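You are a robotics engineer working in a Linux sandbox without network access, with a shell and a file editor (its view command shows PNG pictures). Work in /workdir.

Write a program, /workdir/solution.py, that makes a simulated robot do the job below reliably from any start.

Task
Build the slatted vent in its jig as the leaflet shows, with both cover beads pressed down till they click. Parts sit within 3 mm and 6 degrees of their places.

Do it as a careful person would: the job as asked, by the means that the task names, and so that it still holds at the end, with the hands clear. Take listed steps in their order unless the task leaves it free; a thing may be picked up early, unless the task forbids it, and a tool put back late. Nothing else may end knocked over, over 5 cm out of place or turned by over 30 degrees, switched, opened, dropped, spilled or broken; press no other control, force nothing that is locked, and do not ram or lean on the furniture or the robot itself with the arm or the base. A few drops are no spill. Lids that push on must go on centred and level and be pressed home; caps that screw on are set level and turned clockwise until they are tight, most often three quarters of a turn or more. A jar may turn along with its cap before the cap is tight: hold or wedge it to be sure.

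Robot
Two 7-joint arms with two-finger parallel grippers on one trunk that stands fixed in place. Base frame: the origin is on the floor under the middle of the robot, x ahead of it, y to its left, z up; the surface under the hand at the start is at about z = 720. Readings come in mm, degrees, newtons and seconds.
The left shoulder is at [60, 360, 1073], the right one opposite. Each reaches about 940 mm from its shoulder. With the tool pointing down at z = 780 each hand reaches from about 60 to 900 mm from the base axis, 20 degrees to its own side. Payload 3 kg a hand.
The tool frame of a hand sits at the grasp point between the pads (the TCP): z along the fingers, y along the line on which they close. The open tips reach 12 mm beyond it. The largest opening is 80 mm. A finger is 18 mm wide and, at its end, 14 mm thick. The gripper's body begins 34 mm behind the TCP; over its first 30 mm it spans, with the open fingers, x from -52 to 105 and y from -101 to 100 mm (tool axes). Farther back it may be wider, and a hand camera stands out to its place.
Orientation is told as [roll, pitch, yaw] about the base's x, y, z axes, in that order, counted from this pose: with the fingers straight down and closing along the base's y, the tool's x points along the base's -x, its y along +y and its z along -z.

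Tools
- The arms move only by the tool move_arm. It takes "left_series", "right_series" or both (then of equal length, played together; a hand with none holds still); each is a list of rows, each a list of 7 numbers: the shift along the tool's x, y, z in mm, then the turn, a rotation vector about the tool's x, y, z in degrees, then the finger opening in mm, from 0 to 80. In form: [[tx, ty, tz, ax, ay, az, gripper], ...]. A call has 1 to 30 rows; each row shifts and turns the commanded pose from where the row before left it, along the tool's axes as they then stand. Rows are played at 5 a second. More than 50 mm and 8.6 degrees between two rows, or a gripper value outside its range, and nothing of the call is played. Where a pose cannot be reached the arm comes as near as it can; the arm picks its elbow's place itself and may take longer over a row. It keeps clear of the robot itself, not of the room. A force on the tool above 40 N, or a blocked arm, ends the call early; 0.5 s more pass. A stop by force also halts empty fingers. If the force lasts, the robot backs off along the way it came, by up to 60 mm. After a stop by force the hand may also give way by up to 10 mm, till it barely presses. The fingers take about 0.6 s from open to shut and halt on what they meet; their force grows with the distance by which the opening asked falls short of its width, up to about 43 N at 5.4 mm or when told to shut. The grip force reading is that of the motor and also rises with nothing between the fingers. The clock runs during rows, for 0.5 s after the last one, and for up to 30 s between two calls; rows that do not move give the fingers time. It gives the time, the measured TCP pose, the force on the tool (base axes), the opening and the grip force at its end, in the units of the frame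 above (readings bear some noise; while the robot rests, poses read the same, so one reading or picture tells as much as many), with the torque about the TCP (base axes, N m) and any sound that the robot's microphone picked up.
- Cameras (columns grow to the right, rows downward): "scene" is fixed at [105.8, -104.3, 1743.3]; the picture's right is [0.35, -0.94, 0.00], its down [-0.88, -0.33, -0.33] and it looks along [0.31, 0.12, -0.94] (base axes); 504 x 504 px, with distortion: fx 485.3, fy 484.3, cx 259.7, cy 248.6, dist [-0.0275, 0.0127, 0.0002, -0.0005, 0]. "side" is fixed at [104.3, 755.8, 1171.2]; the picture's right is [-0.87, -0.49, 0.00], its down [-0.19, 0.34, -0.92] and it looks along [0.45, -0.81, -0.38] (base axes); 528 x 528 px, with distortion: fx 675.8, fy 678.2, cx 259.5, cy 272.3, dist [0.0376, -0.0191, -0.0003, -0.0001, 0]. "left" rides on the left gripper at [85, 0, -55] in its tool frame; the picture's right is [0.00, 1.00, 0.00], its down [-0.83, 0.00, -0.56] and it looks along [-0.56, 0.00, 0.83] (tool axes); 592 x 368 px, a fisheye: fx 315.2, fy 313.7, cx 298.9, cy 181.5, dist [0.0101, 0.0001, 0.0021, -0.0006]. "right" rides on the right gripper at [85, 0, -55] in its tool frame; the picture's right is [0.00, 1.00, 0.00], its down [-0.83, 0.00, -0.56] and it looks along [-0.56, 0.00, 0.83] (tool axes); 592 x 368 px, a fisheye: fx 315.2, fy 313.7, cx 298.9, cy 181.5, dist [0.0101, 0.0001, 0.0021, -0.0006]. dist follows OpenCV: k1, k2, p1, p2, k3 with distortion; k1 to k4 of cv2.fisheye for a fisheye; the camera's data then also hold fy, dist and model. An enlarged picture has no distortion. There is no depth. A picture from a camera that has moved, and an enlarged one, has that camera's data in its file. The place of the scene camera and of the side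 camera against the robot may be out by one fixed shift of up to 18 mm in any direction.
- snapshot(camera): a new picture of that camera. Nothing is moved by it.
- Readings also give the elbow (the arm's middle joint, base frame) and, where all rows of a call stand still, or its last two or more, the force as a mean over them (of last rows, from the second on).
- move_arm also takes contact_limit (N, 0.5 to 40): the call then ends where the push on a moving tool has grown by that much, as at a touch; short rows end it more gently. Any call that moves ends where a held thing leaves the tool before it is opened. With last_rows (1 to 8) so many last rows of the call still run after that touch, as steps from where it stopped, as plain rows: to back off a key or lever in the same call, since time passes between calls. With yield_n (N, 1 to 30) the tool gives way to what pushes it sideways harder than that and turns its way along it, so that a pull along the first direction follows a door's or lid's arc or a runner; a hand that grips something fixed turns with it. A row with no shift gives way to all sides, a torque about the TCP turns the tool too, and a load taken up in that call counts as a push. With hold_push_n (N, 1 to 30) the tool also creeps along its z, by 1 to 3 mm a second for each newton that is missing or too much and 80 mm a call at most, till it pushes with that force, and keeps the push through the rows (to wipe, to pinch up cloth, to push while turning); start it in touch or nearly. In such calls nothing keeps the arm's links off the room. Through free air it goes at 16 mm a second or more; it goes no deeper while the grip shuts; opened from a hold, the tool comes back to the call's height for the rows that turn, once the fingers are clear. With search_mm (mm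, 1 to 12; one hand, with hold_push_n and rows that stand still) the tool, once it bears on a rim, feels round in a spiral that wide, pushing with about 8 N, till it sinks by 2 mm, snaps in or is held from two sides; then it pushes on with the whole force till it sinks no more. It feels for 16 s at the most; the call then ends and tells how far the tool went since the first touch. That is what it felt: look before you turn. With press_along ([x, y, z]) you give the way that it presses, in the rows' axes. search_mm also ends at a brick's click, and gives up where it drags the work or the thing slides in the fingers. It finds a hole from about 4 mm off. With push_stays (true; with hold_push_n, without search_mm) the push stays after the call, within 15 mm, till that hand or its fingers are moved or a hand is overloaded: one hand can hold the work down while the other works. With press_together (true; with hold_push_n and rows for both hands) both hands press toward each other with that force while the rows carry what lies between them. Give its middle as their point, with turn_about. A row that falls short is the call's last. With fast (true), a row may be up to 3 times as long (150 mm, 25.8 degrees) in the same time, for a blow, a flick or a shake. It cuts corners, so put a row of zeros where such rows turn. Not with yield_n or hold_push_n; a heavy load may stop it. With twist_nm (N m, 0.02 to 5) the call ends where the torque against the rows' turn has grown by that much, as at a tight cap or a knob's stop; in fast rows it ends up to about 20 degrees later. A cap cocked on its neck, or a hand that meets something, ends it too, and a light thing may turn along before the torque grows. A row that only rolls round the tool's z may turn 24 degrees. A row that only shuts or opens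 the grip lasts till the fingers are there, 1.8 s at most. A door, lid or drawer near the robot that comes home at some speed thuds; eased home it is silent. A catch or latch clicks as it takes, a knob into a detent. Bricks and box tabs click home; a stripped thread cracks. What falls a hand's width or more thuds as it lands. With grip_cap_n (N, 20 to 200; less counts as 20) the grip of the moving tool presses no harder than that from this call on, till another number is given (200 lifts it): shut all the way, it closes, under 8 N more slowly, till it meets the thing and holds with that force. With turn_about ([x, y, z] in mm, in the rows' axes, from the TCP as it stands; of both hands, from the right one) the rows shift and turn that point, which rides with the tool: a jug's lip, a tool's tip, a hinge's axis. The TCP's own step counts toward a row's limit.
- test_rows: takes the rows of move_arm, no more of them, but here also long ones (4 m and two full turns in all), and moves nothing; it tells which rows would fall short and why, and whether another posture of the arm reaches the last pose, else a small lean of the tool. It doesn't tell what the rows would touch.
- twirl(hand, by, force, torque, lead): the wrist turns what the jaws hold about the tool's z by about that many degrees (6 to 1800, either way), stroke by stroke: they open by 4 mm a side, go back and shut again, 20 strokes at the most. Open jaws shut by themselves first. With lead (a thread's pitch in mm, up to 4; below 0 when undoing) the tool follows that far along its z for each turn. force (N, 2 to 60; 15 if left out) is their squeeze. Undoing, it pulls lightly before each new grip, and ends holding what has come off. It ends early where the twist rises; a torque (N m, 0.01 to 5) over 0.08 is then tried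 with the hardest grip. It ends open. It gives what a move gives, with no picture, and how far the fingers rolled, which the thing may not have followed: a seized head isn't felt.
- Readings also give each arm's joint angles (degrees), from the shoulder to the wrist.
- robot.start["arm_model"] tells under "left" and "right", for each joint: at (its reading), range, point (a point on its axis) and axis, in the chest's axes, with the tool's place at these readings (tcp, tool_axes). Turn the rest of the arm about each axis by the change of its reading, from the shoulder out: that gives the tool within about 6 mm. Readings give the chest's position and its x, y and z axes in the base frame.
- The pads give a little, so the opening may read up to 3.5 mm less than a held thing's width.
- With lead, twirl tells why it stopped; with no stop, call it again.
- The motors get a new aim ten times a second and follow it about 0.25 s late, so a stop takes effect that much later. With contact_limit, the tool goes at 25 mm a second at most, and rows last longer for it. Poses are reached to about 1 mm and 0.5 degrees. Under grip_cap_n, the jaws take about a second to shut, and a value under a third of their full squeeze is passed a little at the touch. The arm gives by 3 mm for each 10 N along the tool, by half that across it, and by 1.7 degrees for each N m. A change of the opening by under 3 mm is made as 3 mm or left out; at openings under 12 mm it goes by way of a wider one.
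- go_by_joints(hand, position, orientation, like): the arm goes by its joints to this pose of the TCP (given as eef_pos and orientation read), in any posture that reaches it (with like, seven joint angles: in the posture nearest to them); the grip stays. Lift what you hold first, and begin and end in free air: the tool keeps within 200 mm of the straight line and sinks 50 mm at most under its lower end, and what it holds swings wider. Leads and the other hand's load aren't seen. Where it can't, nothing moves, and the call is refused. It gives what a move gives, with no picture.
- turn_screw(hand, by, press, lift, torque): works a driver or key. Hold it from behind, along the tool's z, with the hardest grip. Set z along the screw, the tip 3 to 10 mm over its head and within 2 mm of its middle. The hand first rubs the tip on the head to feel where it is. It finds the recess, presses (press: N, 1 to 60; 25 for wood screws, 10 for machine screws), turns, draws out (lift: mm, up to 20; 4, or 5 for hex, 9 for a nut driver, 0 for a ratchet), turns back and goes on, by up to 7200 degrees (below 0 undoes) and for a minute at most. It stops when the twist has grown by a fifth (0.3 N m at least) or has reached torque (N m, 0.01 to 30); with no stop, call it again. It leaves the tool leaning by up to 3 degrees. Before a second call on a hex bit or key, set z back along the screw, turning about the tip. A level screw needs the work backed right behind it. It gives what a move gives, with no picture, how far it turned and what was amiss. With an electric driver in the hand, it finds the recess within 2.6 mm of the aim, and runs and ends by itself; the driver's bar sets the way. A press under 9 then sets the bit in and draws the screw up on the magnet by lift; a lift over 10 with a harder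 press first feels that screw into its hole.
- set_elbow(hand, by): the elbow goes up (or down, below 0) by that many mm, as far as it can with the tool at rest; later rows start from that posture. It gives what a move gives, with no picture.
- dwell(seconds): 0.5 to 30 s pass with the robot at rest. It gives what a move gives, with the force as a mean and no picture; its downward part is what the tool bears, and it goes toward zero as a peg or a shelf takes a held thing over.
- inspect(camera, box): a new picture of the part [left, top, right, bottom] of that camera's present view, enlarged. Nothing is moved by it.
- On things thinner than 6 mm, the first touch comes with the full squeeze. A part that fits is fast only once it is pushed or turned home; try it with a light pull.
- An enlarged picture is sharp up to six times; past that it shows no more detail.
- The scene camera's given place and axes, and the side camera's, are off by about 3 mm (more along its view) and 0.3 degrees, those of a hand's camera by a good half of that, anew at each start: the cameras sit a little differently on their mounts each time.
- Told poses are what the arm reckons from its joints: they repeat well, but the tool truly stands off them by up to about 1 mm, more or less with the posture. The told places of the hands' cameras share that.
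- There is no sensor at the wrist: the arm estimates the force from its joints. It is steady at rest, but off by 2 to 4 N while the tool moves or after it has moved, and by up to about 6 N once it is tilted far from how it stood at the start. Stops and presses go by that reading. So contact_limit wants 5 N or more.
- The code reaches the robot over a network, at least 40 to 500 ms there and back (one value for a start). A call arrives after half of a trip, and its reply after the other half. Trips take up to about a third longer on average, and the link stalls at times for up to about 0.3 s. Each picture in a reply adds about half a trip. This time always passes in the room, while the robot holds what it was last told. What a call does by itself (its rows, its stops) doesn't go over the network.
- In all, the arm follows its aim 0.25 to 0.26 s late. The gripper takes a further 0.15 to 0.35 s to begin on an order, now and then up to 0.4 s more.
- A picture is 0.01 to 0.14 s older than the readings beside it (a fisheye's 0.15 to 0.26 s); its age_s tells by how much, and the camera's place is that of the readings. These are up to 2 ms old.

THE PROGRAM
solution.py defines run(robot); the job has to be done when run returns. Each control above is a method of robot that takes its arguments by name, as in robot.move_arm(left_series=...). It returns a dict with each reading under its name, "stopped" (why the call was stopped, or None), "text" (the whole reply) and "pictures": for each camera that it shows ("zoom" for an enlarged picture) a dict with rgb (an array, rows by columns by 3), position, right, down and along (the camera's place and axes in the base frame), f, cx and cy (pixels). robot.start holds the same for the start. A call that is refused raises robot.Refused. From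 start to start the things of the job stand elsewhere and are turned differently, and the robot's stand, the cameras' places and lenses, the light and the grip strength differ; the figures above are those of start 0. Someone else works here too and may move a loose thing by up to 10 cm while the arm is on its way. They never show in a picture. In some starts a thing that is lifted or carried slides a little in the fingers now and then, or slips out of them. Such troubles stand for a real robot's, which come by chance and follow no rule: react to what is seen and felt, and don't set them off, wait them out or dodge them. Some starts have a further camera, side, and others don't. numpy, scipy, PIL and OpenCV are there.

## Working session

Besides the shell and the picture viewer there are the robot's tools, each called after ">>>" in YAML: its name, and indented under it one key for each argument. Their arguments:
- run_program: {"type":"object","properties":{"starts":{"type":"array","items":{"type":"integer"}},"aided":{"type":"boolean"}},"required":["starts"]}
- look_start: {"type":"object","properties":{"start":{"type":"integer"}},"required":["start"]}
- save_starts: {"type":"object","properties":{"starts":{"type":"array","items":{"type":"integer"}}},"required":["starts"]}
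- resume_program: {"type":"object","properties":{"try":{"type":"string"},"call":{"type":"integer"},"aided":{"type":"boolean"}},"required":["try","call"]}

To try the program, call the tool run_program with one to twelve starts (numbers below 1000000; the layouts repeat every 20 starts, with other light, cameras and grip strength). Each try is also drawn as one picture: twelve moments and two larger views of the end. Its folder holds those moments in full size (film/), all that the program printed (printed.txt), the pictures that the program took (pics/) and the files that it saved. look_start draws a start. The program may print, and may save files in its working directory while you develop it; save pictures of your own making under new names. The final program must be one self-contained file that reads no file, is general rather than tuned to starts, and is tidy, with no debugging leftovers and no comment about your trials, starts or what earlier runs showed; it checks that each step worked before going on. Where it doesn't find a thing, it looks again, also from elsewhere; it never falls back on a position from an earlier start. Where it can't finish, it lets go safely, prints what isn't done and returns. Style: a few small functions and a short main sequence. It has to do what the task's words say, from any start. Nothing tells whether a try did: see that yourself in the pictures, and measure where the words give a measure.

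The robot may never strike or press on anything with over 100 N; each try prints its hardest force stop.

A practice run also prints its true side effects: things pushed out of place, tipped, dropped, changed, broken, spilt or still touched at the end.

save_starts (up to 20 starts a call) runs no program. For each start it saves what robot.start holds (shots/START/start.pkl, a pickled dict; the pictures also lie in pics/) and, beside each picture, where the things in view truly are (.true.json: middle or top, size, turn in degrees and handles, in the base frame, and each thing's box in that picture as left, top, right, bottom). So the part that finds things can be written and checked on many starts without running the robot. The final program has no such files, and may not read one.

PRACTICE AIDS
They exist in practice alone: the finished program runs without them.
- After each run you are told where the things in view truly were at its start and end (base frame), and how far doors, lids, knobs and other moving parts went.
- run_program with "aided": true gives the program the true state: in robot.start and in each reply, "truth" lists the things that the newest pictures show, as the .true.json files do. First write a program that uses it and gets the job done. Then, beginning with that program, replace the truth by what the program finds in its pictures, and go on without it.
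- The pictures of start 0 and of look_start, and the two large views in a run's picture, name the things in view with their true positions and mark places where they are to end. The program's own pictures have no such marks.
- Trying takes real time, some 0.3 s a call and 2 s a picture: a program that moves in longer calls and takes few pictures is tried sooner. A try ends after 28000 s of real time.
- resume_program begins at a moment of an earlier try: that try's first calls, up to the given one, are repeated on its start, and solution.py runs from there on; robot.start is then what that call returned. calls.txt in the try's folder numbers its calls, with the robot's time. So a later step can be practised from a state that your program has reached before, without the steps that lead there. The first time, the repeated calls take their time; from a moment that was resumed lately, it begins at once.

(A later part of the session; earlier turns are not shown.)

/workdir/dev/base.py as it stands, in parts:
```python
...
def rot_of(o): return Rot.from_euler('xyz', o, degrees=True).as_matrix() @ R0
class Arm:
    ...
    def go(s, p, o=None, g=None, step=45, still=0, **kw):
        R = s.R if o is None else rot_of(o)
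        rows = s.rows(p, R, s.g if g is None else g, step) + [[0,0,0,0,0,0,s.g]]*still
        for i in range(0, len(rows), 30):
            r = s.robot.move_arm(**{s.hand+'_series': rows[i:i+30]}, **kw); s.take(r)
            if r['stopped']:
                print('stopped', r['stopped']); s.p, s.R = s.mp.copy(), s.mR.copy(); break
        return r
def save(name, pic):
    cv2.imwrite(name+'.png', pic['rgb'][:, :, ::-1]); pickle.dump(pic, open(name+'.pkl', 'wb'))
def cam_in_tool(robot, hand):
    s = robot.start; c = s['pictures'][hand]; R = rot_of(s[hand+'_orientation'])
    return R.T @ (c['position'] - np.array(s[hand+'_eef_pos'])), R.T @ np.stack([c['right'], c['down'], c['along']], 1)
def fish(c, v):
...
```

View /workdir/dev/v.png

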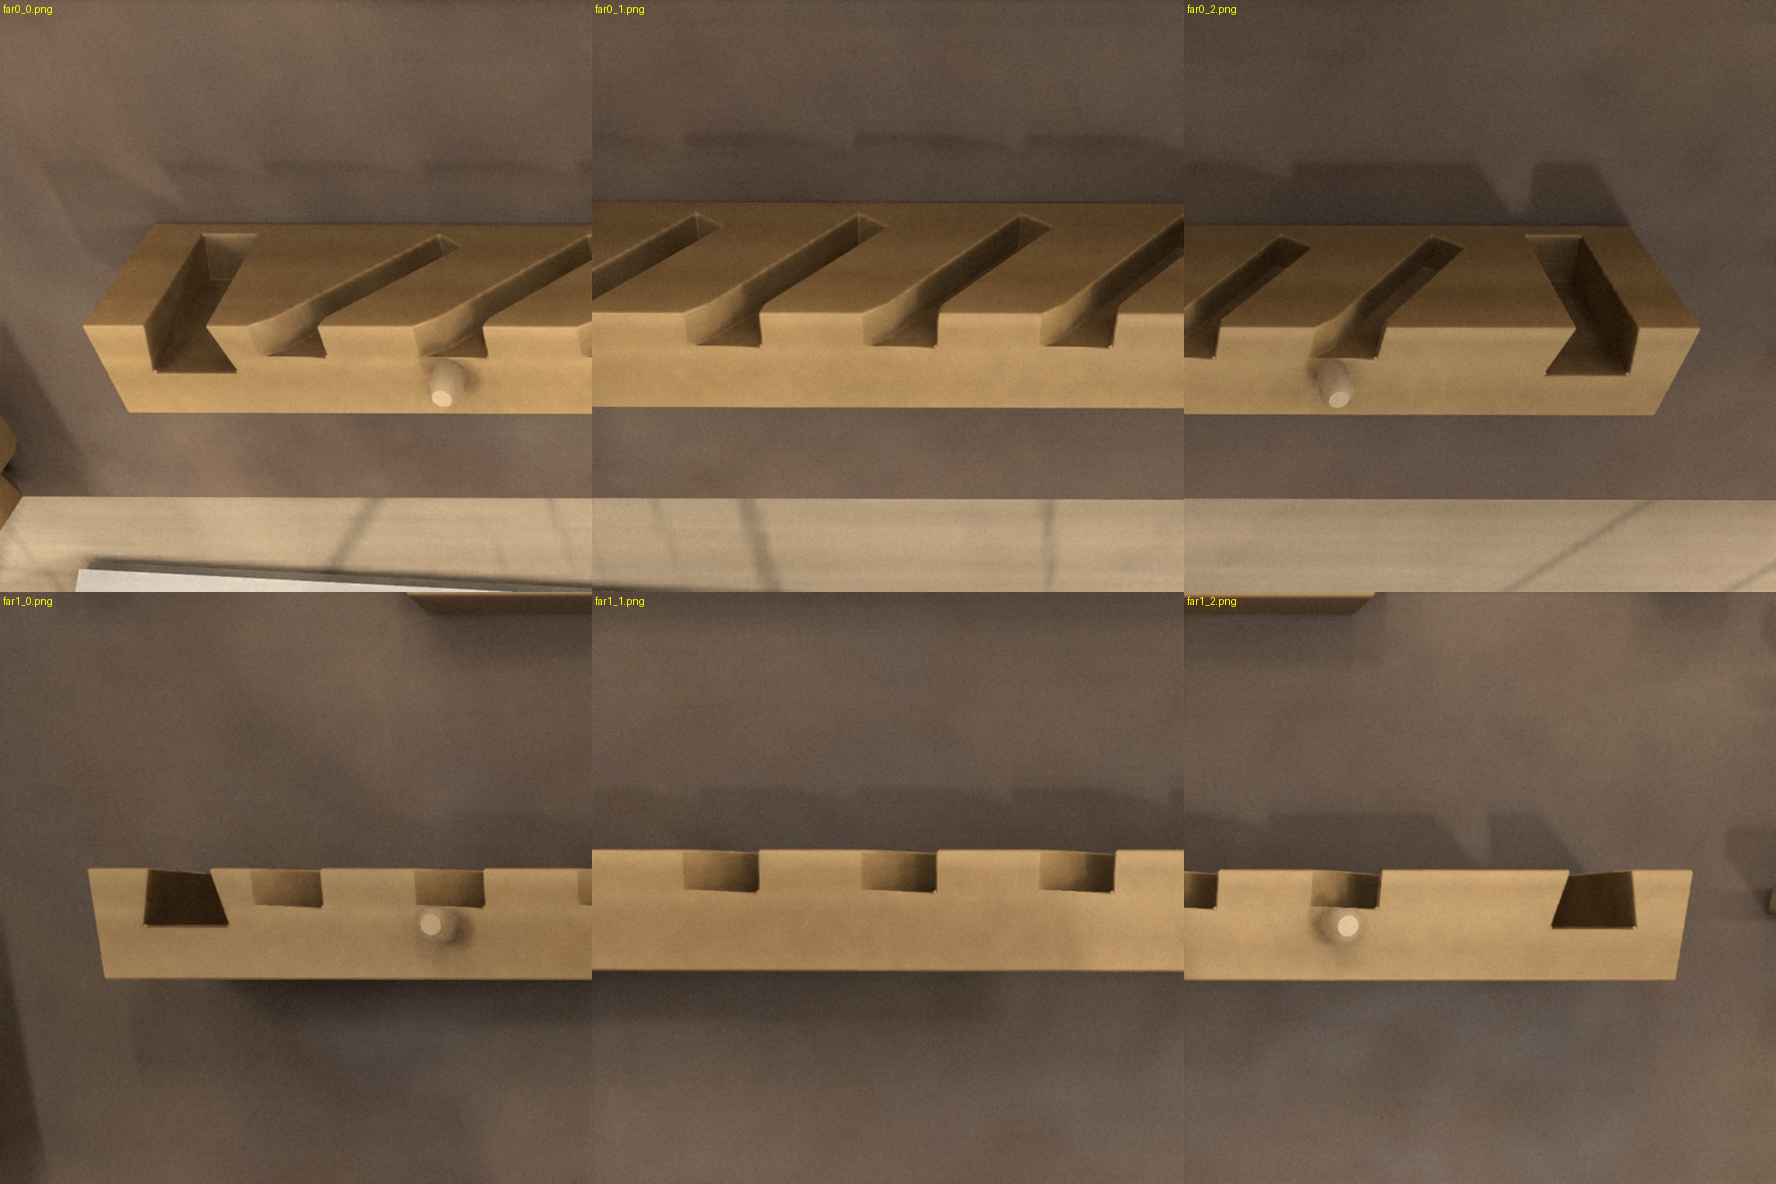

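View /workdir/dev/v2.png

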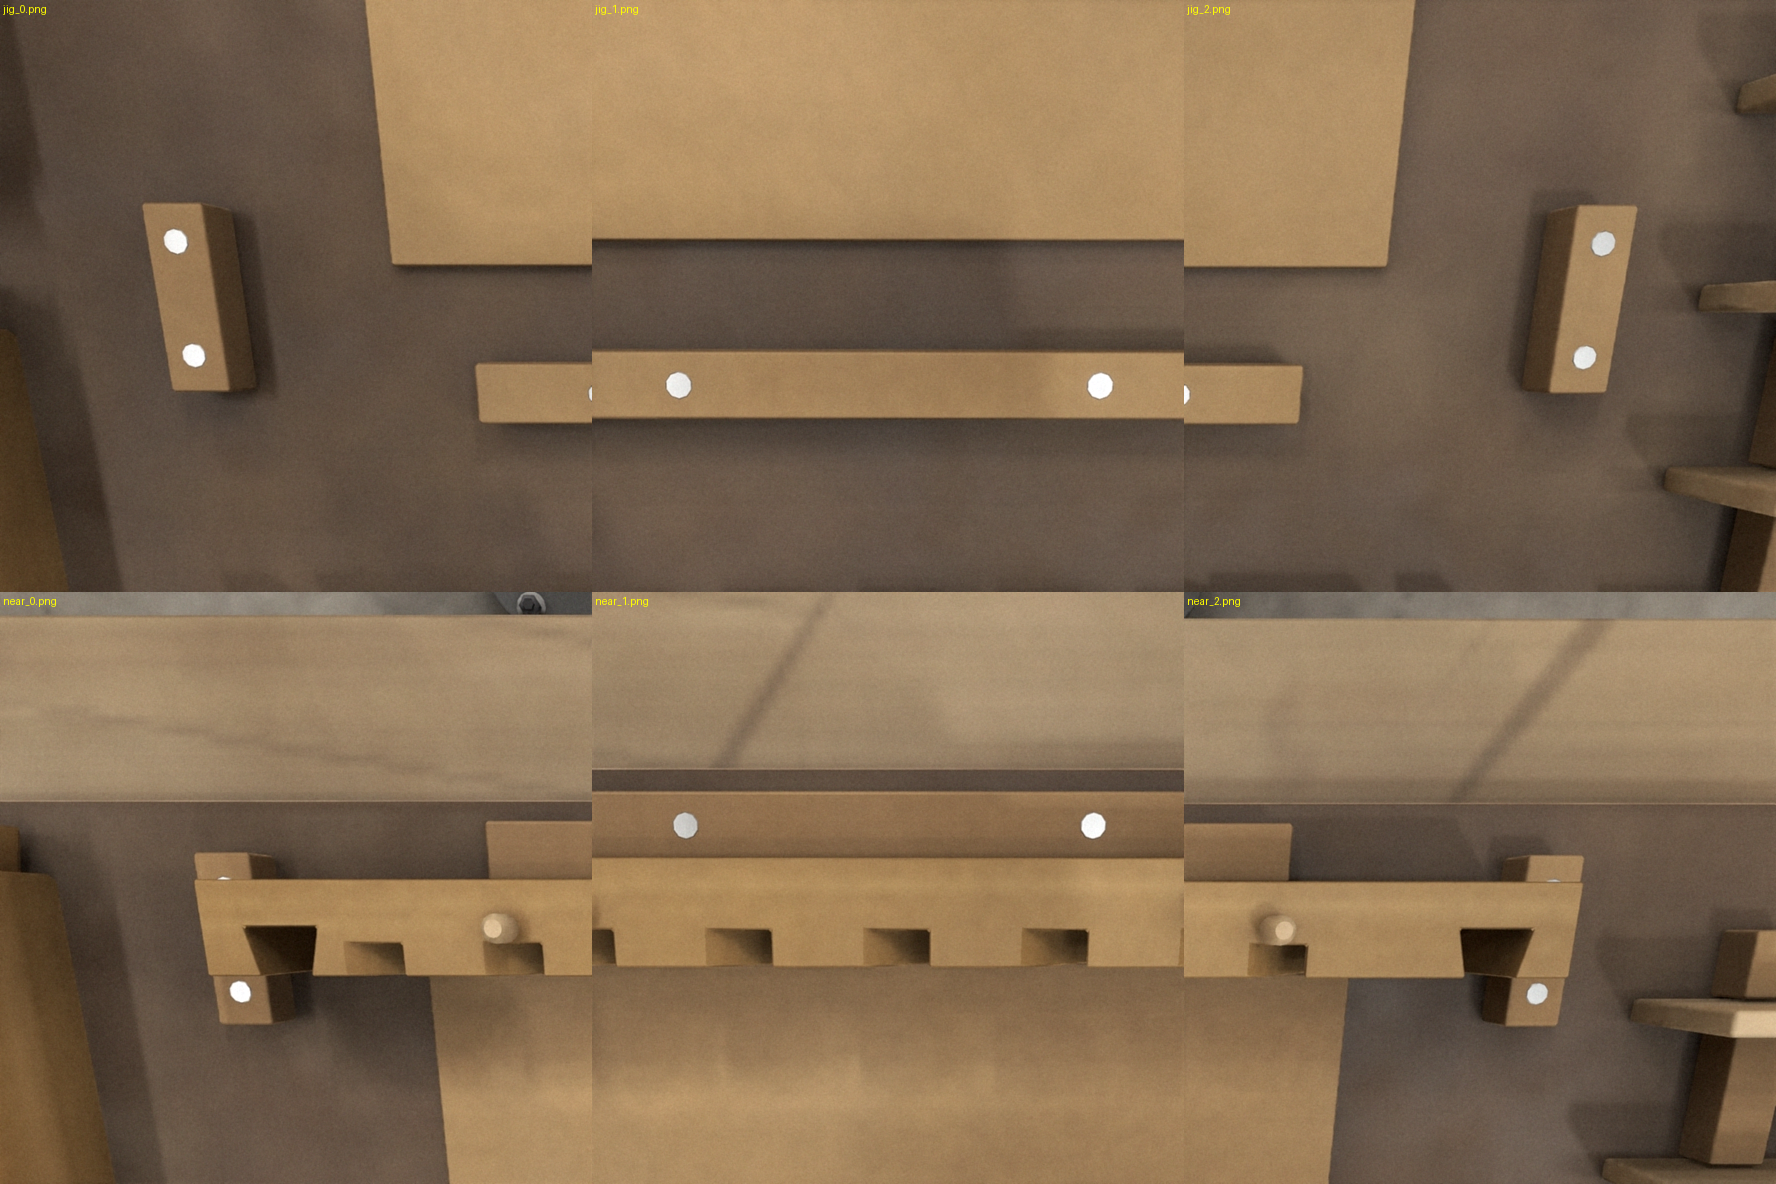

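View /workdir/dev/v3.png

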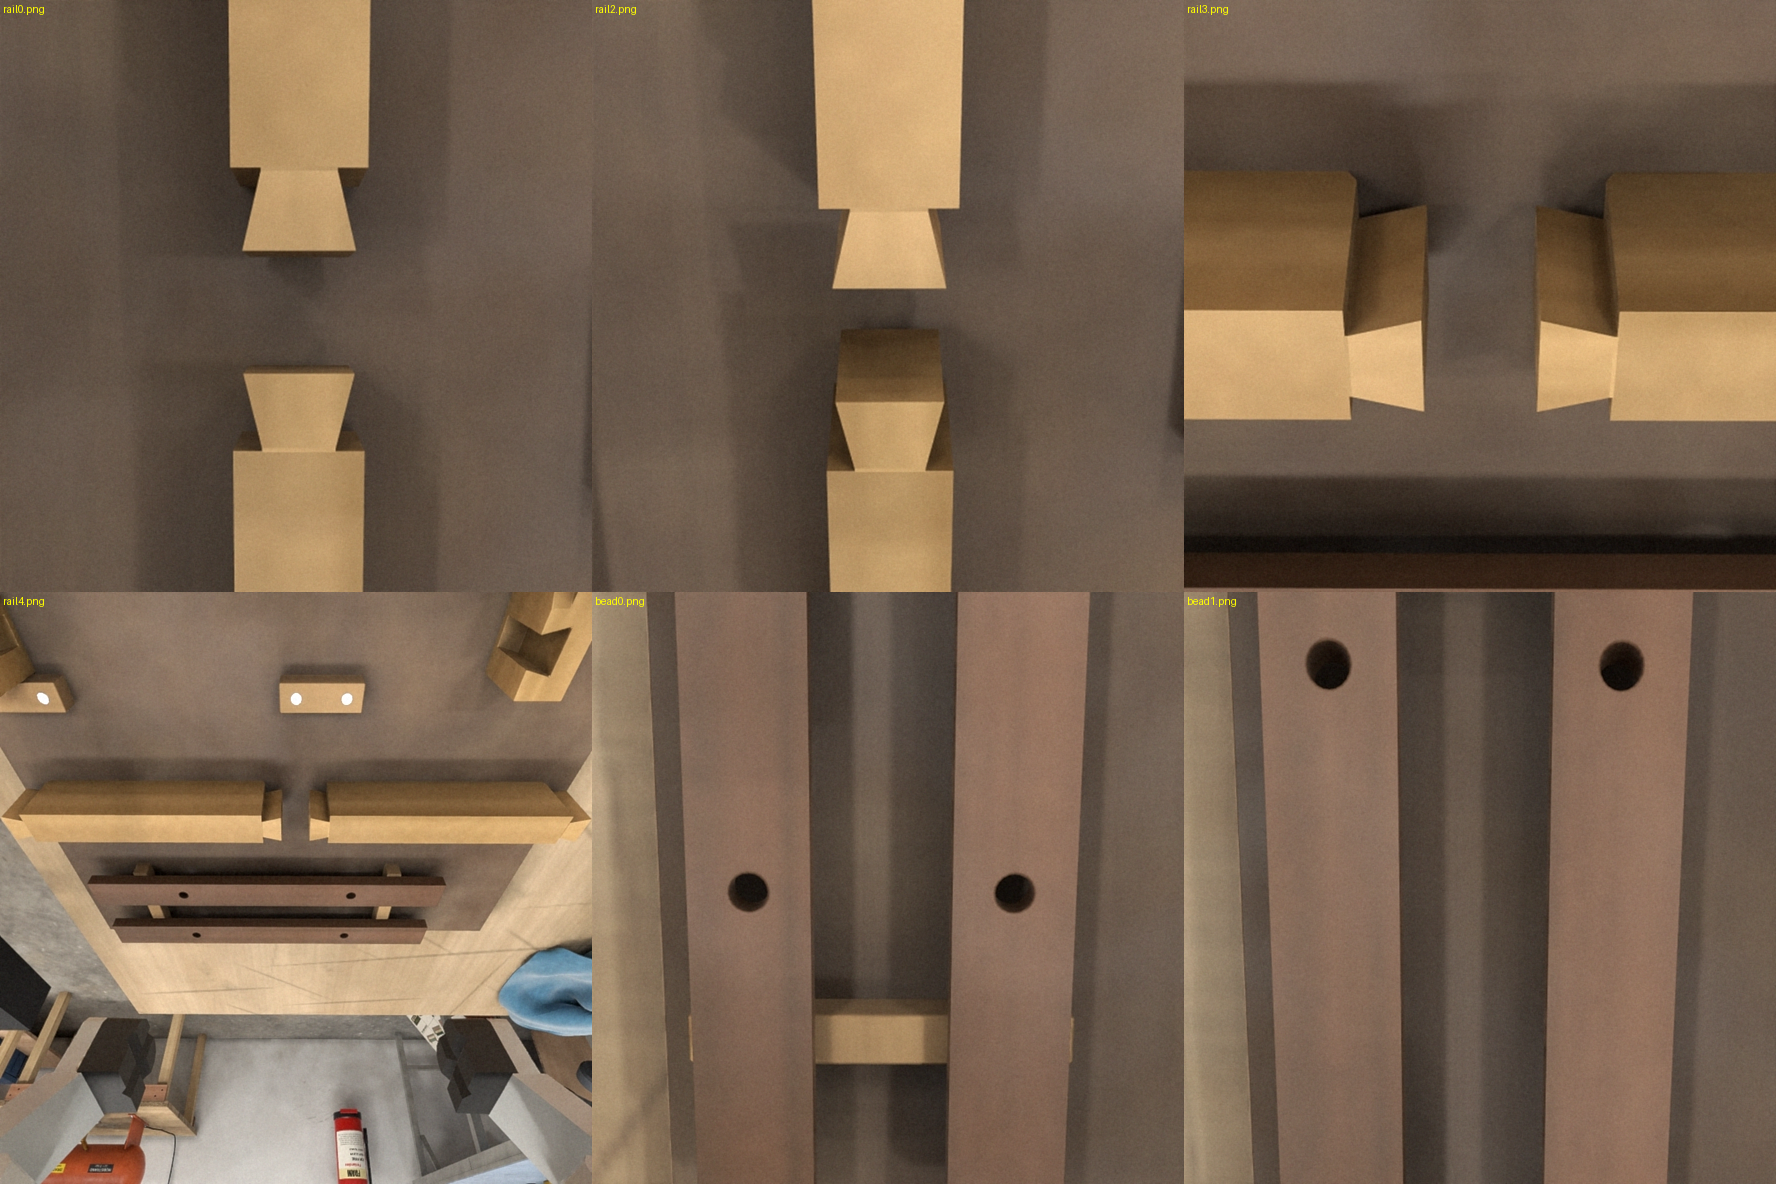

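View /workdir/dev/v4.png

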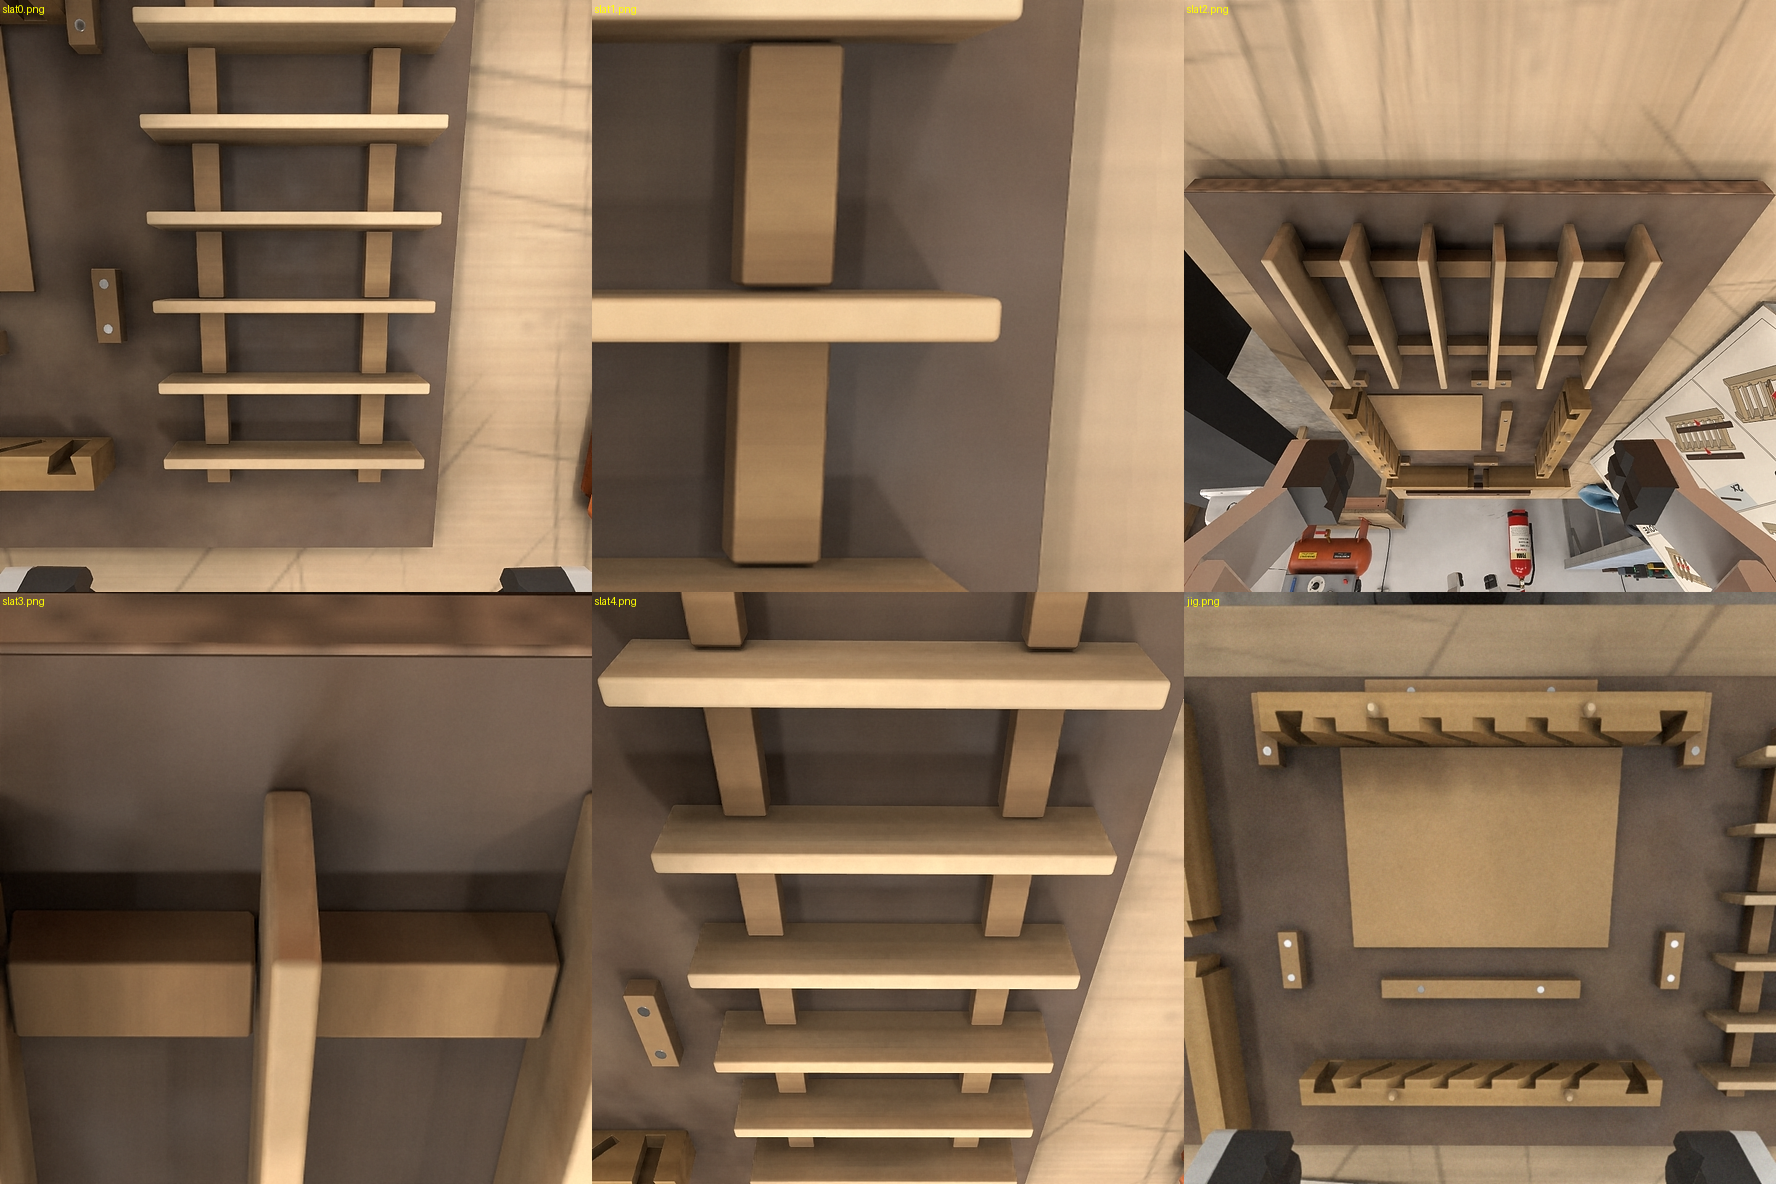

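```bash
cd /workdir; cat > dev/rect.py <<'E'
import numpy as np, cv2, pickle
def load(f): return pickle.load(open(f if f.endswith('.pkl') else f+'.pkl','rb'))
def proj(c,P):
    v=(np.asarray(P,float)-c['position'])@np.stack([c['right'],c['down'],c['along']],1)
    return np.stack([c['cx']+c['f']*v[...,0]/v[...,2], c['cy']+c['f']*v[...,1]/v[...,2]],-1)
def ray(c,u,v):
    d=c['right']*(u-c['cx'])/c['f']+c['down']*(v-c['cy'])/c['f']+c['along']; return d/np.linalg.norm(d)
def hit(c,u,v,axis,val):
    d=ray(c,u,v); return c['position']+d*(val-c['position'][axis])/d[axis]
def tri(obs):
    A=np.zeros((3,3));b=np.zeros(3)
    for c,u,v in obs:
        d=ray(c,u,v);M=np.eye(3)-np.outer(d,d);A+=M;b+=M@c['position']
    return np.linalg.solve(A,b)
def rect(c,O,U,V,ur,vr,s=8,grid=5,lab=10):
    us=np.arange(ur[0],ur[1],1/s);vs=np.arange(vr[0],vr[1],1/s)
    P=np.array(O,float)+us[None,:,None]*np.array(U,float)+vs[:,None,None]*np.array(V,float)
    q=proj(c,P).astype(np.float32)
    im=cv2.remap(np.ascontiguousarray(c['rgb'][:,:,::-1]),q[...,0],q[...,1],cv2.INTER_CUBIC)
    ov=im.copy()
    for u in np.arange(np.ceil(ur[0]/grid)*grid,ur[1],grid):
        x=int(round((u-ur[0])*s));cv2.line(ov,(x,0),(x,im.shape[0]),(255,255,0),1)
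    for v in np.arange(np.ceil(vr[0]/grid)*grid,vr[1],grid):
        y=int(round((v-vr[0])*s));cv2.line(ov,(0,y),(im.shape[1],y),(255,255,0),1)
    im=cv2.addWeighted(im,.75,ov,.25,0)
    for u in np.arange(np.ceil(ur[0]/lab)*lab,ur[1],lab): cv2.putText(im,'%g'%u,(int((u-ur[0])*s),12),0,.4,(0,255,255),1)
    for v in np.arange(np.ceil(vr[0]/lab)*lab,vr[1],lab): cv2.putText(im,'%g'%v,(0,int((v-vr[0])*s)),0,.4,(0,255,255),1)
    return im
E
cat > dev/m1.py <<'E'
import sys; sys.path.insert(0,'/workdir/dev')
from rect import *
D='/workdir/runs/004_start4/'
c={n:load(D+n) for n in 'far0_0 far0_1 far0_2 far1_0 far1_1 far1_2 jig_0 jig_1 jig_2 near_0 near_1 near_2 jig rail0 rail2 rail3 rail4 bead0 bead1 slat0 slat1 slat3 slat4'.split()}
B=np.array([510,40,0])
np.set_printoptions(precision=2,suppress=True)
def T(n,*o): print(n,tri([(c[a],u,v) for a,u,v in o])-B)
T('far top corner -y in',('far0_0',83,326),('far1_0',88,869-592))
T('far top corner -y out',('far0_0',129,412),('far1_0',105,978-592))
T('far top corner +y in',('far0_2',1700-1184,328),('far1_2',1692-1184,870-592))
T('far top corner +y out',('far0_2',1654-1184,414),('far1_2',1675-1184,979-592))
T('pin -y',('far0_0',441.5,398.5),('far1_0',430.5,924-592))
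T('pin +y',('far0_2',1339-1184,399),('far1_2',1348-1184,926-592))
T('dot',('jig_0',175.5,241),('rail4',296,699-592))
T('dot',('jig_0',193.5,355),('rail4',347,699-592))
T('dot',('jig_0',175.5,241),('jig',1287.5-1184,943.5-592))
T('rail top corner',('rail0',230,167),('rail2',819-592,208))
T('rail top corner',('rail0',368,167),('rail2',959.5-592,208))
T('rail dt corner',('rail0',242.5,250),('rail2',833-592,288))
T('rail dt corner',('rail0',356,250),('rail2',946-592,288))
E
python3 dev/m1.py
```

```text
far top corner -y in [  89.78 -125.17  773.71]
far top corner -y out [ 109.51 -125.37  773.47]
far top corner +y in [ 89.99 125.82 773.66]
far top corner +y out [109.72 126.05 773.39]
pin -y [ 99.6  -60.16 781.97]
pin +y [ 99.91  60.76 781.68]
dot [   0.17 -131.11  753.14]
dot [  23.92 -130.68  754.09]
dot [  -0.46 -131.96  751.57]
rail top corner [ -18.88 -198.69  773.04]
rail top corner [ -18.86 -180.48  773.19]
rail dt corner [  -8.4  -197.14  773.12]
rail dt corner [  -8.39 -182.    773.26]
```

```bash
cd /workdir; cat > dev/m2.py <<'E'
import sys; sys.path.insert(0,'/workdir/dev')
from rect import *
D='/workdir/runs/004_start4/'
c={n:load(D+n) for n in 'far0_0 far0_1 far0_2 far1_0 far1_1 far1_2 jig_0 jig_1 jig_2 near_0 near_1 near_2 jig rail0 rail2 rail3 rail4 bead0 bead1 slat0 slat1 slat3 slat4'.split()}
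B=np.array([510,40.3,0])
rows=[]
for n,r in [('far1_0',(-130,-40)),('far1_1',(-45,45)),('far1_2',(40,130))]:
    a=rect(c[n],B+[99.7,0,773.55],[0,1,0],[1,0,0],r,(-15,15),s=10)
    b=rect(c[n.replace('far1','far0')],B+[89.85,0,773.6],[0,1,0],[0,0,-1],r,(-3,40),s=10)
    rows.append(np.vstack([a,b]))
cv2.imwrite('dev/v.png',np.vstack([np.hstack(rows[:2]),np.hstack([rows[2],rows[2]*0])]))
E
python3 dev/m2.py
```

```text
(no output)
```

View /workdir/dev/v.png

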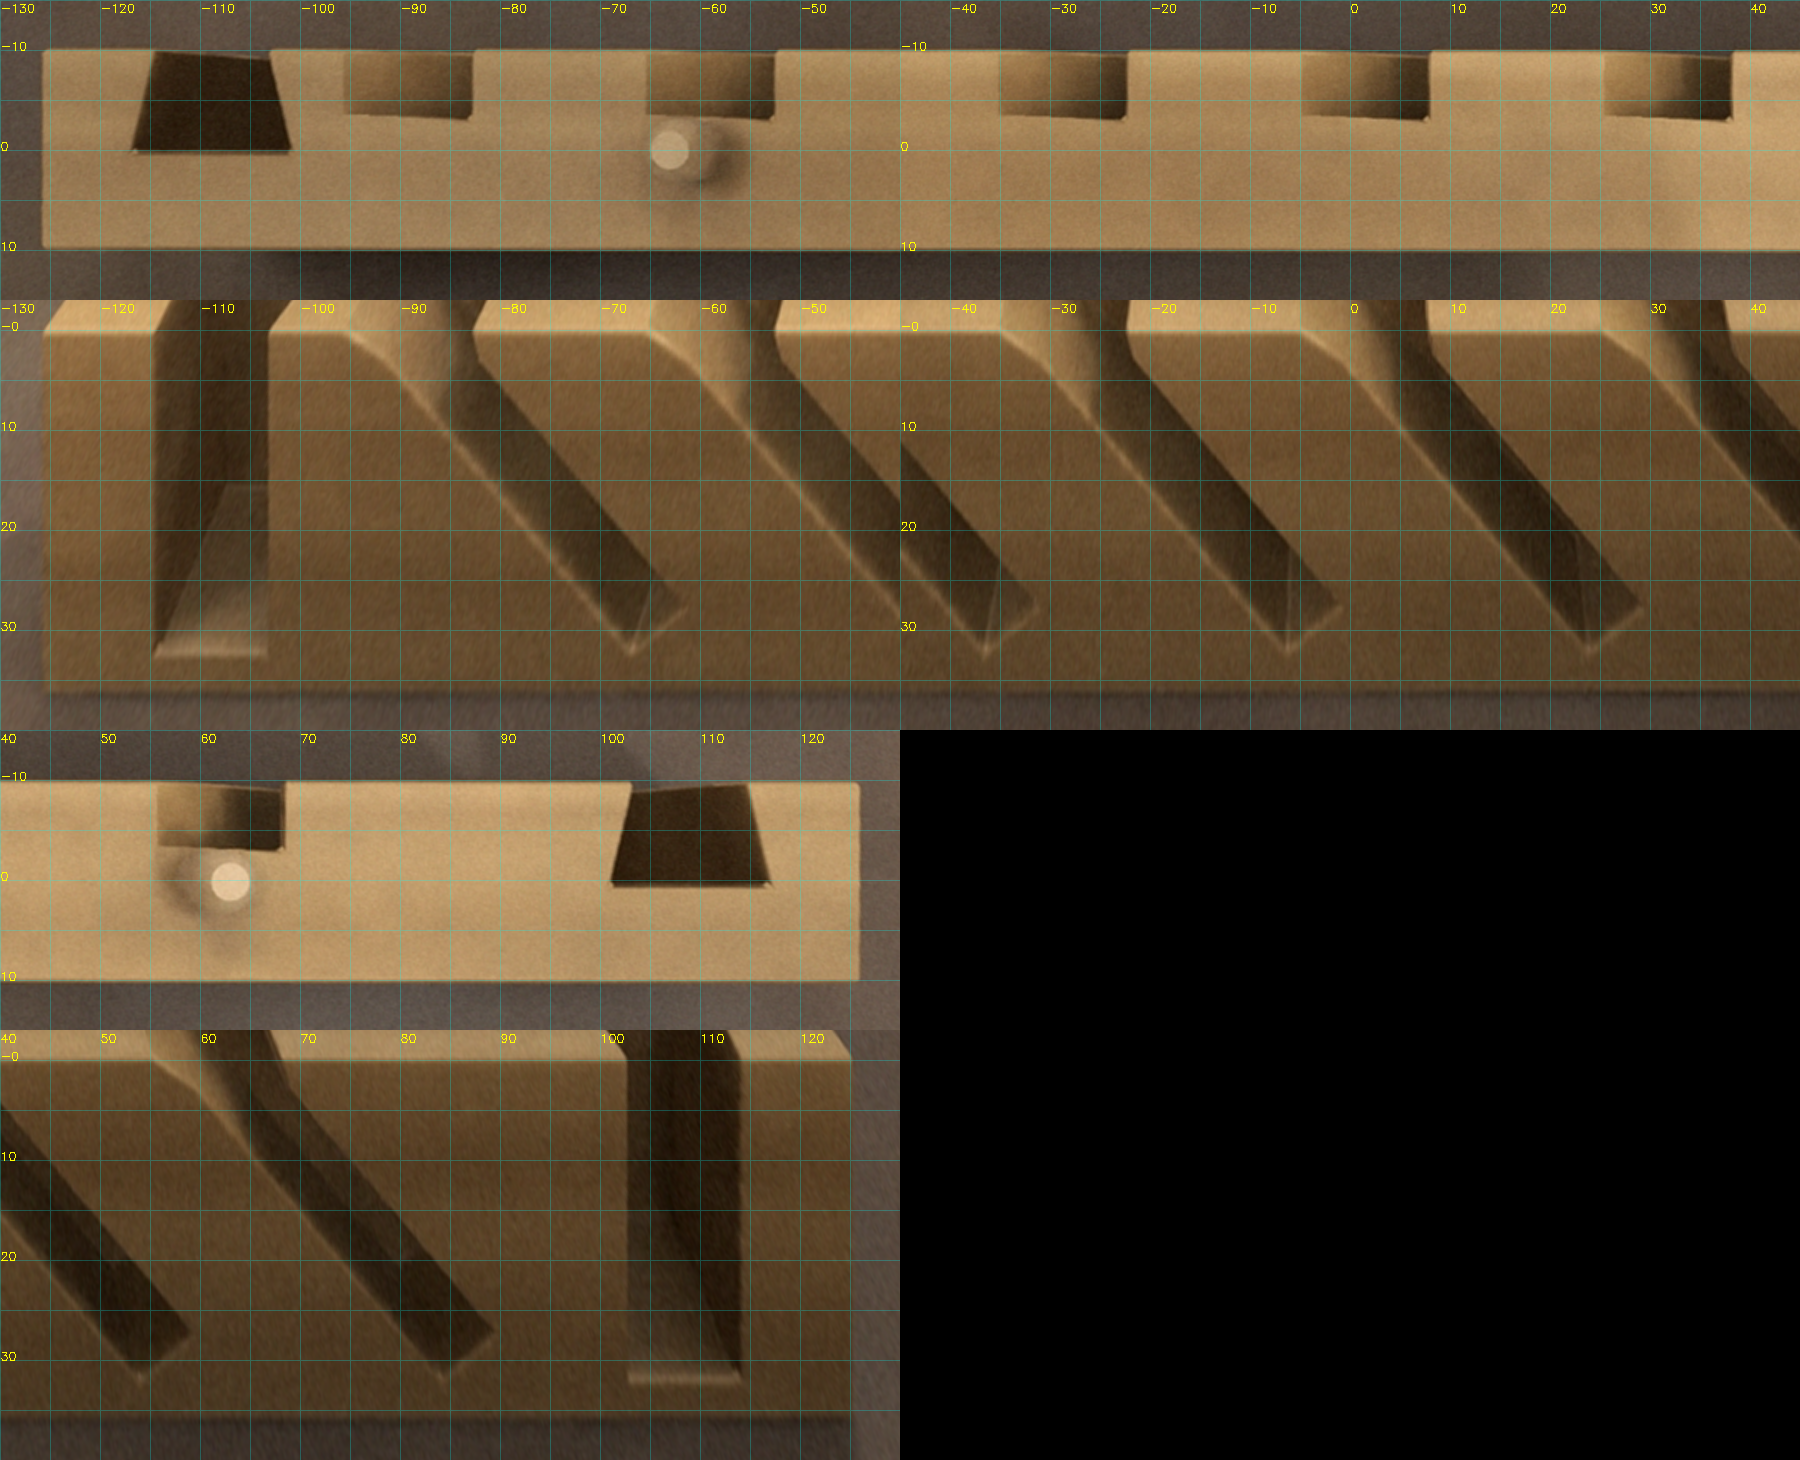

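```bash
cd /workdir; cat > dev/m3.py <<'E'
import sys; sys.path.insert(0,'/workdir/dev')
from rect import *
D='/workdir/runs/004_start4/'
c={n:load(D+n) for n in 'far0_0 far0_1 far0_2 far1_0 far1_1 far1_2 jig_0 jig_1 jig_2 near_0 near_1 near_2 jig rail0 rail2 rail3 rail4 bead0 bead1 slat0 slat1 slat3 slat4 slat2'.split()}
B=np.array([510,40.3,0])
np.set_printoptions(precision=2,suppress=True)
def H(n,a,z,*uv): print(n,[ (hit(c[a],u,v,2,z)-B)[:2] for u,v in uv])
def T(n,*o): print(n,tri([(c[a],u,v) for a,u,v in o])-B)
for n in ['jig','jig_0','near_0']: print(n,c[n]['position']-B,c[n]['f'])
for z in (749.7,753.7):
  print('z',z)
  H('dots -y','jig_0',z,(175.5,241),(193.5,355))
  H('dots +y','jig_2',z,(1603.5-1184,243.5),(1584.5-1184,357))
  H('block -y top','jig_0',z,(143,204),(201,204),(173,390),(229,390))
  H('block +y top','jig_2',z,(1579-1184,206),(1637-1184,206),(1550-1184,392),(1607-1184,392))
  H('fence dots','jig_1',z,(678.5-592,385),(1100-592,385.5))
  H('fence','jig_1',z,(300,350),(300,418))
  H('fence end','jig_0',z,(476,364),(480,422))
  H('near dots','near_1',z,(685.5-592,825.5-592),(1093-592,825.5-592))
  H('near dots','near_0',z,(240.5,992-592),(195,853-592),(220,1023-592))
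  H('wide','jig',z,*[(u-1184,v-592) for u,v in [(1287.5,943.5),(1291,977.5),(1674.5,944),(1671,978),(1421,989),(1540.5,989.5),(1267,751),(1695.5,751),(1411,690),(1551,690)]])
H('block foot','jig_0',737.7,(232,211),(256,387))
for z in (740.7,743.7,746.7):
  H('plate','jig_0',z,(392,265)); H('plate','jig_2',z,(1387-1184,267)); H('plate','jig',z,(1354-1184,946-592),(1608-1184,947-592))
H('bead holes','bead0',758.5,(748-592,892-592),(1015-592,893-592)); H('bead holes','bead1',758.5,(1328-1184,664-592),(1621-1184,666-592))
H('bead hole edge','bead0',758.5,(728-592,892-592),(769-592,892-592),(685-592,892-592),(811-592,892-592))
a=rect(c['rail0'],B+[0,-190,773.15],[0,1,0],[1,0,0],(-20,20),(-30,30),s=12)
b=rect(c['rail3'],B+[0,-181,773.15],[1,0,0],[0,0,-1],(-30,30),(-10,50),s=12)
d=rect(c['slat4'],B+[-118,235,772.5],[0,1,0],[0,0,-1],(35,80),(-10,50),s=12)
cv2.imwrite('dev/v.png',np.hstack([a,b,d]))
E
python3 dev/m3.py
```

```text
jig [ -51.9    0.7 1075. ] 475.9
jig_0 [ 18.7   0.2 965.4] 932.5
near_0 [-136.3    0.6  980.1] 928.6
z 749.7
dots -y [array([  -0.7 , -133.31]), array([  23.46, -133.39])]
dots +y [array([ -0.33, 133.61]), array([ 23.8 , 133.51])]
block -y top [array([  -8.23, -139.06]), array([  -8.22, -126.49]), array([  31.19, -139.35]), array([  31.18, -126.59])]
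block +y top [array([ -7.99, 126.98]), array([ -7.99, 139.53]), array([ 31.55, 126.96]), array([ 31.55, 139.93])]
fence dots [array([ 31.97, -42.32]), array([32.07, 42.37])]
fence [array([25.13,  0.6 ]), array([38.53,  0.61])]
fence end [array([ 25.43, -69.88]), array([ 38.36, -70.09])]
near dots [array([-152.62,  -42.12]), array([-152.56,   42.42])]
near dots [array([-120.3, -133.1]), array([-152.47, -138.86]), array([-112.79, -139.32])]
wide [array([  -0.08, -133.14]), array([  23.96, -133.24]), array([  0.23, 133.21]), array([ 24.22, 133.32]), array([ 32.26, -42.15]), array([32.58, 42.23]), array([-120.75, -133.05]), array([-120.39,  133.34]), array([-154.11,  -42.05]), array([-153.96,   42.4 ])]
z 753.7
dots -y [array([  -0.34, -130.83]), array([  23.37, -130.91])]
dots +y [array([  0.02, 131.14]), array([ 23.71, 131.04])]
block -y top [array([  -7.73, -136.48]), array([  -7.72, -124.14]), array([  30.95, -136.76]), array([  30.95, -124.24])]
block +y top [array([ -7.5 , 124.63]), array([ -7.49, 136.95]), array([ 31.31, 124.61]), array([ 31.31, 137.34])]
fence dots [array([ 31.73, -41.53]), array([31.82, 41.59])]
fence [array([25.01,  0.59]), array([38.16,  0.61])]
fence end [array([ 25.31, -68.59]), array([ 38.  , -68.78])]
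near dots [array([-152.33,  -41.38]), array([-152.28,   41.7 ])]
near dots [array([-120.58, -130.78]), array([-152.19, -136.44]), array([-113.2 , -136.89])]
wide [array([  -0.72, -131.5 ]), array([  23.03, -131.6 ]), array([ -0.41, 131.58]), array([ 23.28, 131.69]), array([ 31.23, -41.62]), array([31.55, 41.72]), array([-119.9, -131.4]), array([-119.55,  131.7 ]), array([-152.85,  -41.53]), array([-152.71,   41.88])]
block foot [array([  -8.22, -126.68]), array([  31.17, -127.05])]
plate [array([  3.68, -90.13])]
plate [array([ 3.92, 90.44])]
plate [array([  3.13, -89.82]), array([ 3.82, 90.11])]
plate [array([  3.88, -88.93])]
plate [array([ 4.12, 89.23])]
plate [array([  2.64, -89.  ]), array([ 3.32, 89.31])]
plate [array([  4.09, -87.72])]
plate [array([ 4.32, 88.03])]
plate [array([  2.14, -88.19]), array([ 2.82, 88.5 ])]
bead holes [array([  39.86, -305.45]), array([  39.9 , -257.91])]
bead holes [array([ -81.05, -305.14]), array([ -80.95, -257.72])]
bead hole edge [array([  39.88, -309.01]), array([  39.85, -301.71]), array([  39.9 , -316.66]), array([  39.83, -294.23])]
```

View /workdir/dev/v.png

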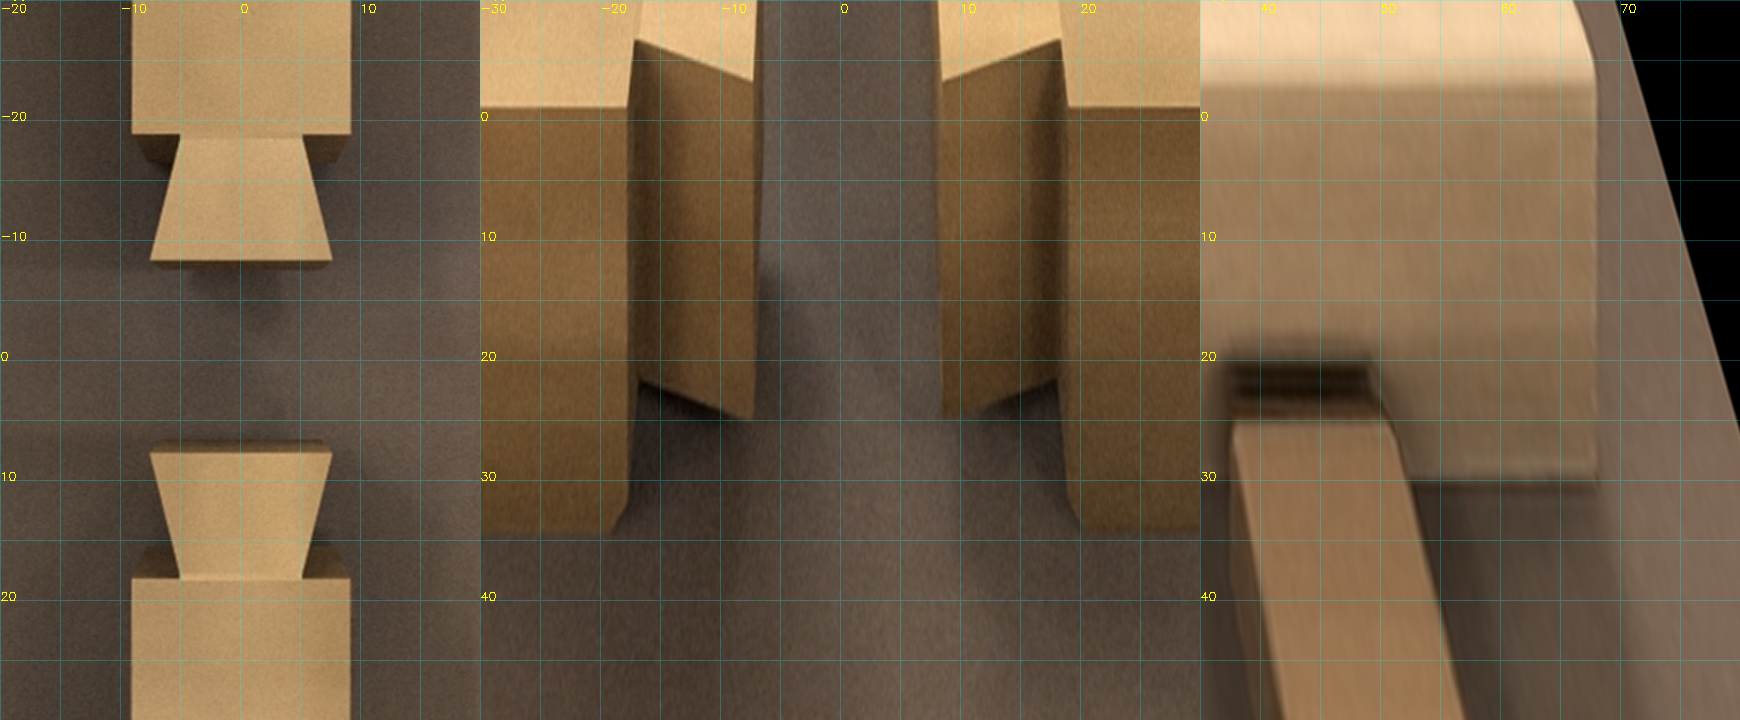

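```bash
cd /workdir; cat dev/base.py > solution.py; cat >> solution.py <<'E'
def rep(tag,a,p,o):
    e=np.degrees(Rot.from_matrix(a.mR@rot_of(o).T).as_rotvec())
    print(tag,'err',np.round(a.mp-p,2),np.round(e,2),'f',a.f,'w',a.w,a.r[a.hand+'_gripper_force'],a.r['time'])
def fine(a,p,o,n=3,g=None):
    p=np.array(p,float)
    for i in range(n):
        a.p,a.R=a.mp.copy(),a.mR.copy()
        a.go(p,o,g); rep(f'  fine{i}',a,p,o)
def shots(a,name):
    r=a.robot.snapshot(camera=a.hand); p=r['pictures'][a.hand]; p['tcp']=a.mp; p['R']=a.mR; save(name,p)
    for i,b in enumerate([[150,0,450,300],[230,0,370,140]]):
        p=a.robot.inspect(camera=a.hand,box=b)['pictures']['zoom']; p['tcp']=a.mp; p['R']=a.mR; save(name+str(i),p)
def run(robot):
    L, R = Arm(robot,'left'), Arm(robot,'right')
    B=np.array([510,40,0.])
    L.go([450,450,1000],[0,0,0])
    p=B+[100,0,830]; o=[0,0,90]
    R.go(p,o,g=45); rep('arrive',R,p,o)
    R.go(p,o,still=3); rep('still',R,p,o)
    fine(R,p,o,4)
    for d in ([.3,0,0],[.6,0,0],[.3,0,0],[0,0,0],[0,.3,0],[0,.6,0],[0,.3,0],[0,0,0],[0,0,-10],[0,0,-20],[0,0,-10]):
        if d==[.3,0,0] and 'c' not in dir(): c=R.p-p
        R.go(p+c+d); rep(str(d),R,p,o)
    fine(R,p,o,2)
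    shots(R,'above')
    fine(R,B+[100,0,765],o,2)
    R.go(R.p,g=0,still=3); rep('grip',R,B+[100,0,765],o)
    R.go(R.p+[0,0,30]); shots(R,'stile')
    fine(R,B+[15,0,785],o,3); shots(R,'stileB')
    r=R.go(R.p+[0,0,-23],step=2,contact_limit=8); rep('down',R,B+[15,0,765],o); print(r['text'][-400:])
    R.go(R.p,g=40,still=3); rep('open',R,B+[15,0,765],o)
    R.go(R.p+[0,0,70])
    o=[0,0,0]
    R.go(B+[-83,-190,830],o,g=40); fine(R,B+[-83,-190,830],o,1); shots(R,'railabove')
    fine(R,B+[-83,-190,768],o,2)
    R.go(R.p,g=0,still=3); rep('grip',R,B+[-83,-190,768],o)
    R.go(R.p+[0,0,60]); 
    fine(R,B+[-60,-108,810],o,4); shots(R,'rail')
    r=R.go(R.p+[0,0,-43],step=2,contact_limit=8); rep('down',R,B+[-60,-108,768],o); print(r['text'][-400:]); shots(R,'railB')
    R.go(R.p,g=30,still=3); R.go(R.p+[0,0,100]); shots(R,'railC')
    R.go([450,-400,1000])
    o=[0,0,-90]
    L.go(B+[-115,235,830],o,g=30); fine(L,B+[-115,235,830],o,1); shots(L,'slatabove')
    fine(L,B+[-115,235,774],o,2)
    L.go(L.p,g=0,still=3); rep('grip',L,B+[-115,235,774],o)
    L.go(L.p+[0,0,70]); shots(L,'slat')
    L.go(B+[-60,0,880],[0,0,0])
    o=[30,0,0]; z=np.array([0,.5,-.866]); p=B+[-60,-28.6,773]-z*(37+6)
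    fine(L,p+[0,0,20],o,1); fine(L,p,o,3); shots(L,'slatB')
    for i,b in enumerate([[100,150,450,500],[200,280,320,400]]): save(f'side{i}',robot.inspect(camera='side',box=b)['pictures']['zoom'])
    r=L.go(L.p+z*15,step=1.5,contact_limit=6); rep('down',L,p,o); print(r['text'][-400:]); shots(L,'slatC')
    for i,b in enumerate([[100,150,450,500],[200,280,320,400]]): save(f'sideB{i}',robot.inspect(camera='side',box=b)['pictures']['zoom'])
    L.go(L.p,g=22,still=4); shots(L,'slatD'); L.go(L.p-z*20+[0,0,20]); L.go(B+[-60,0,880],[0,0,0]); shots(L,'slatE')
E
```

```text
(no output)
```

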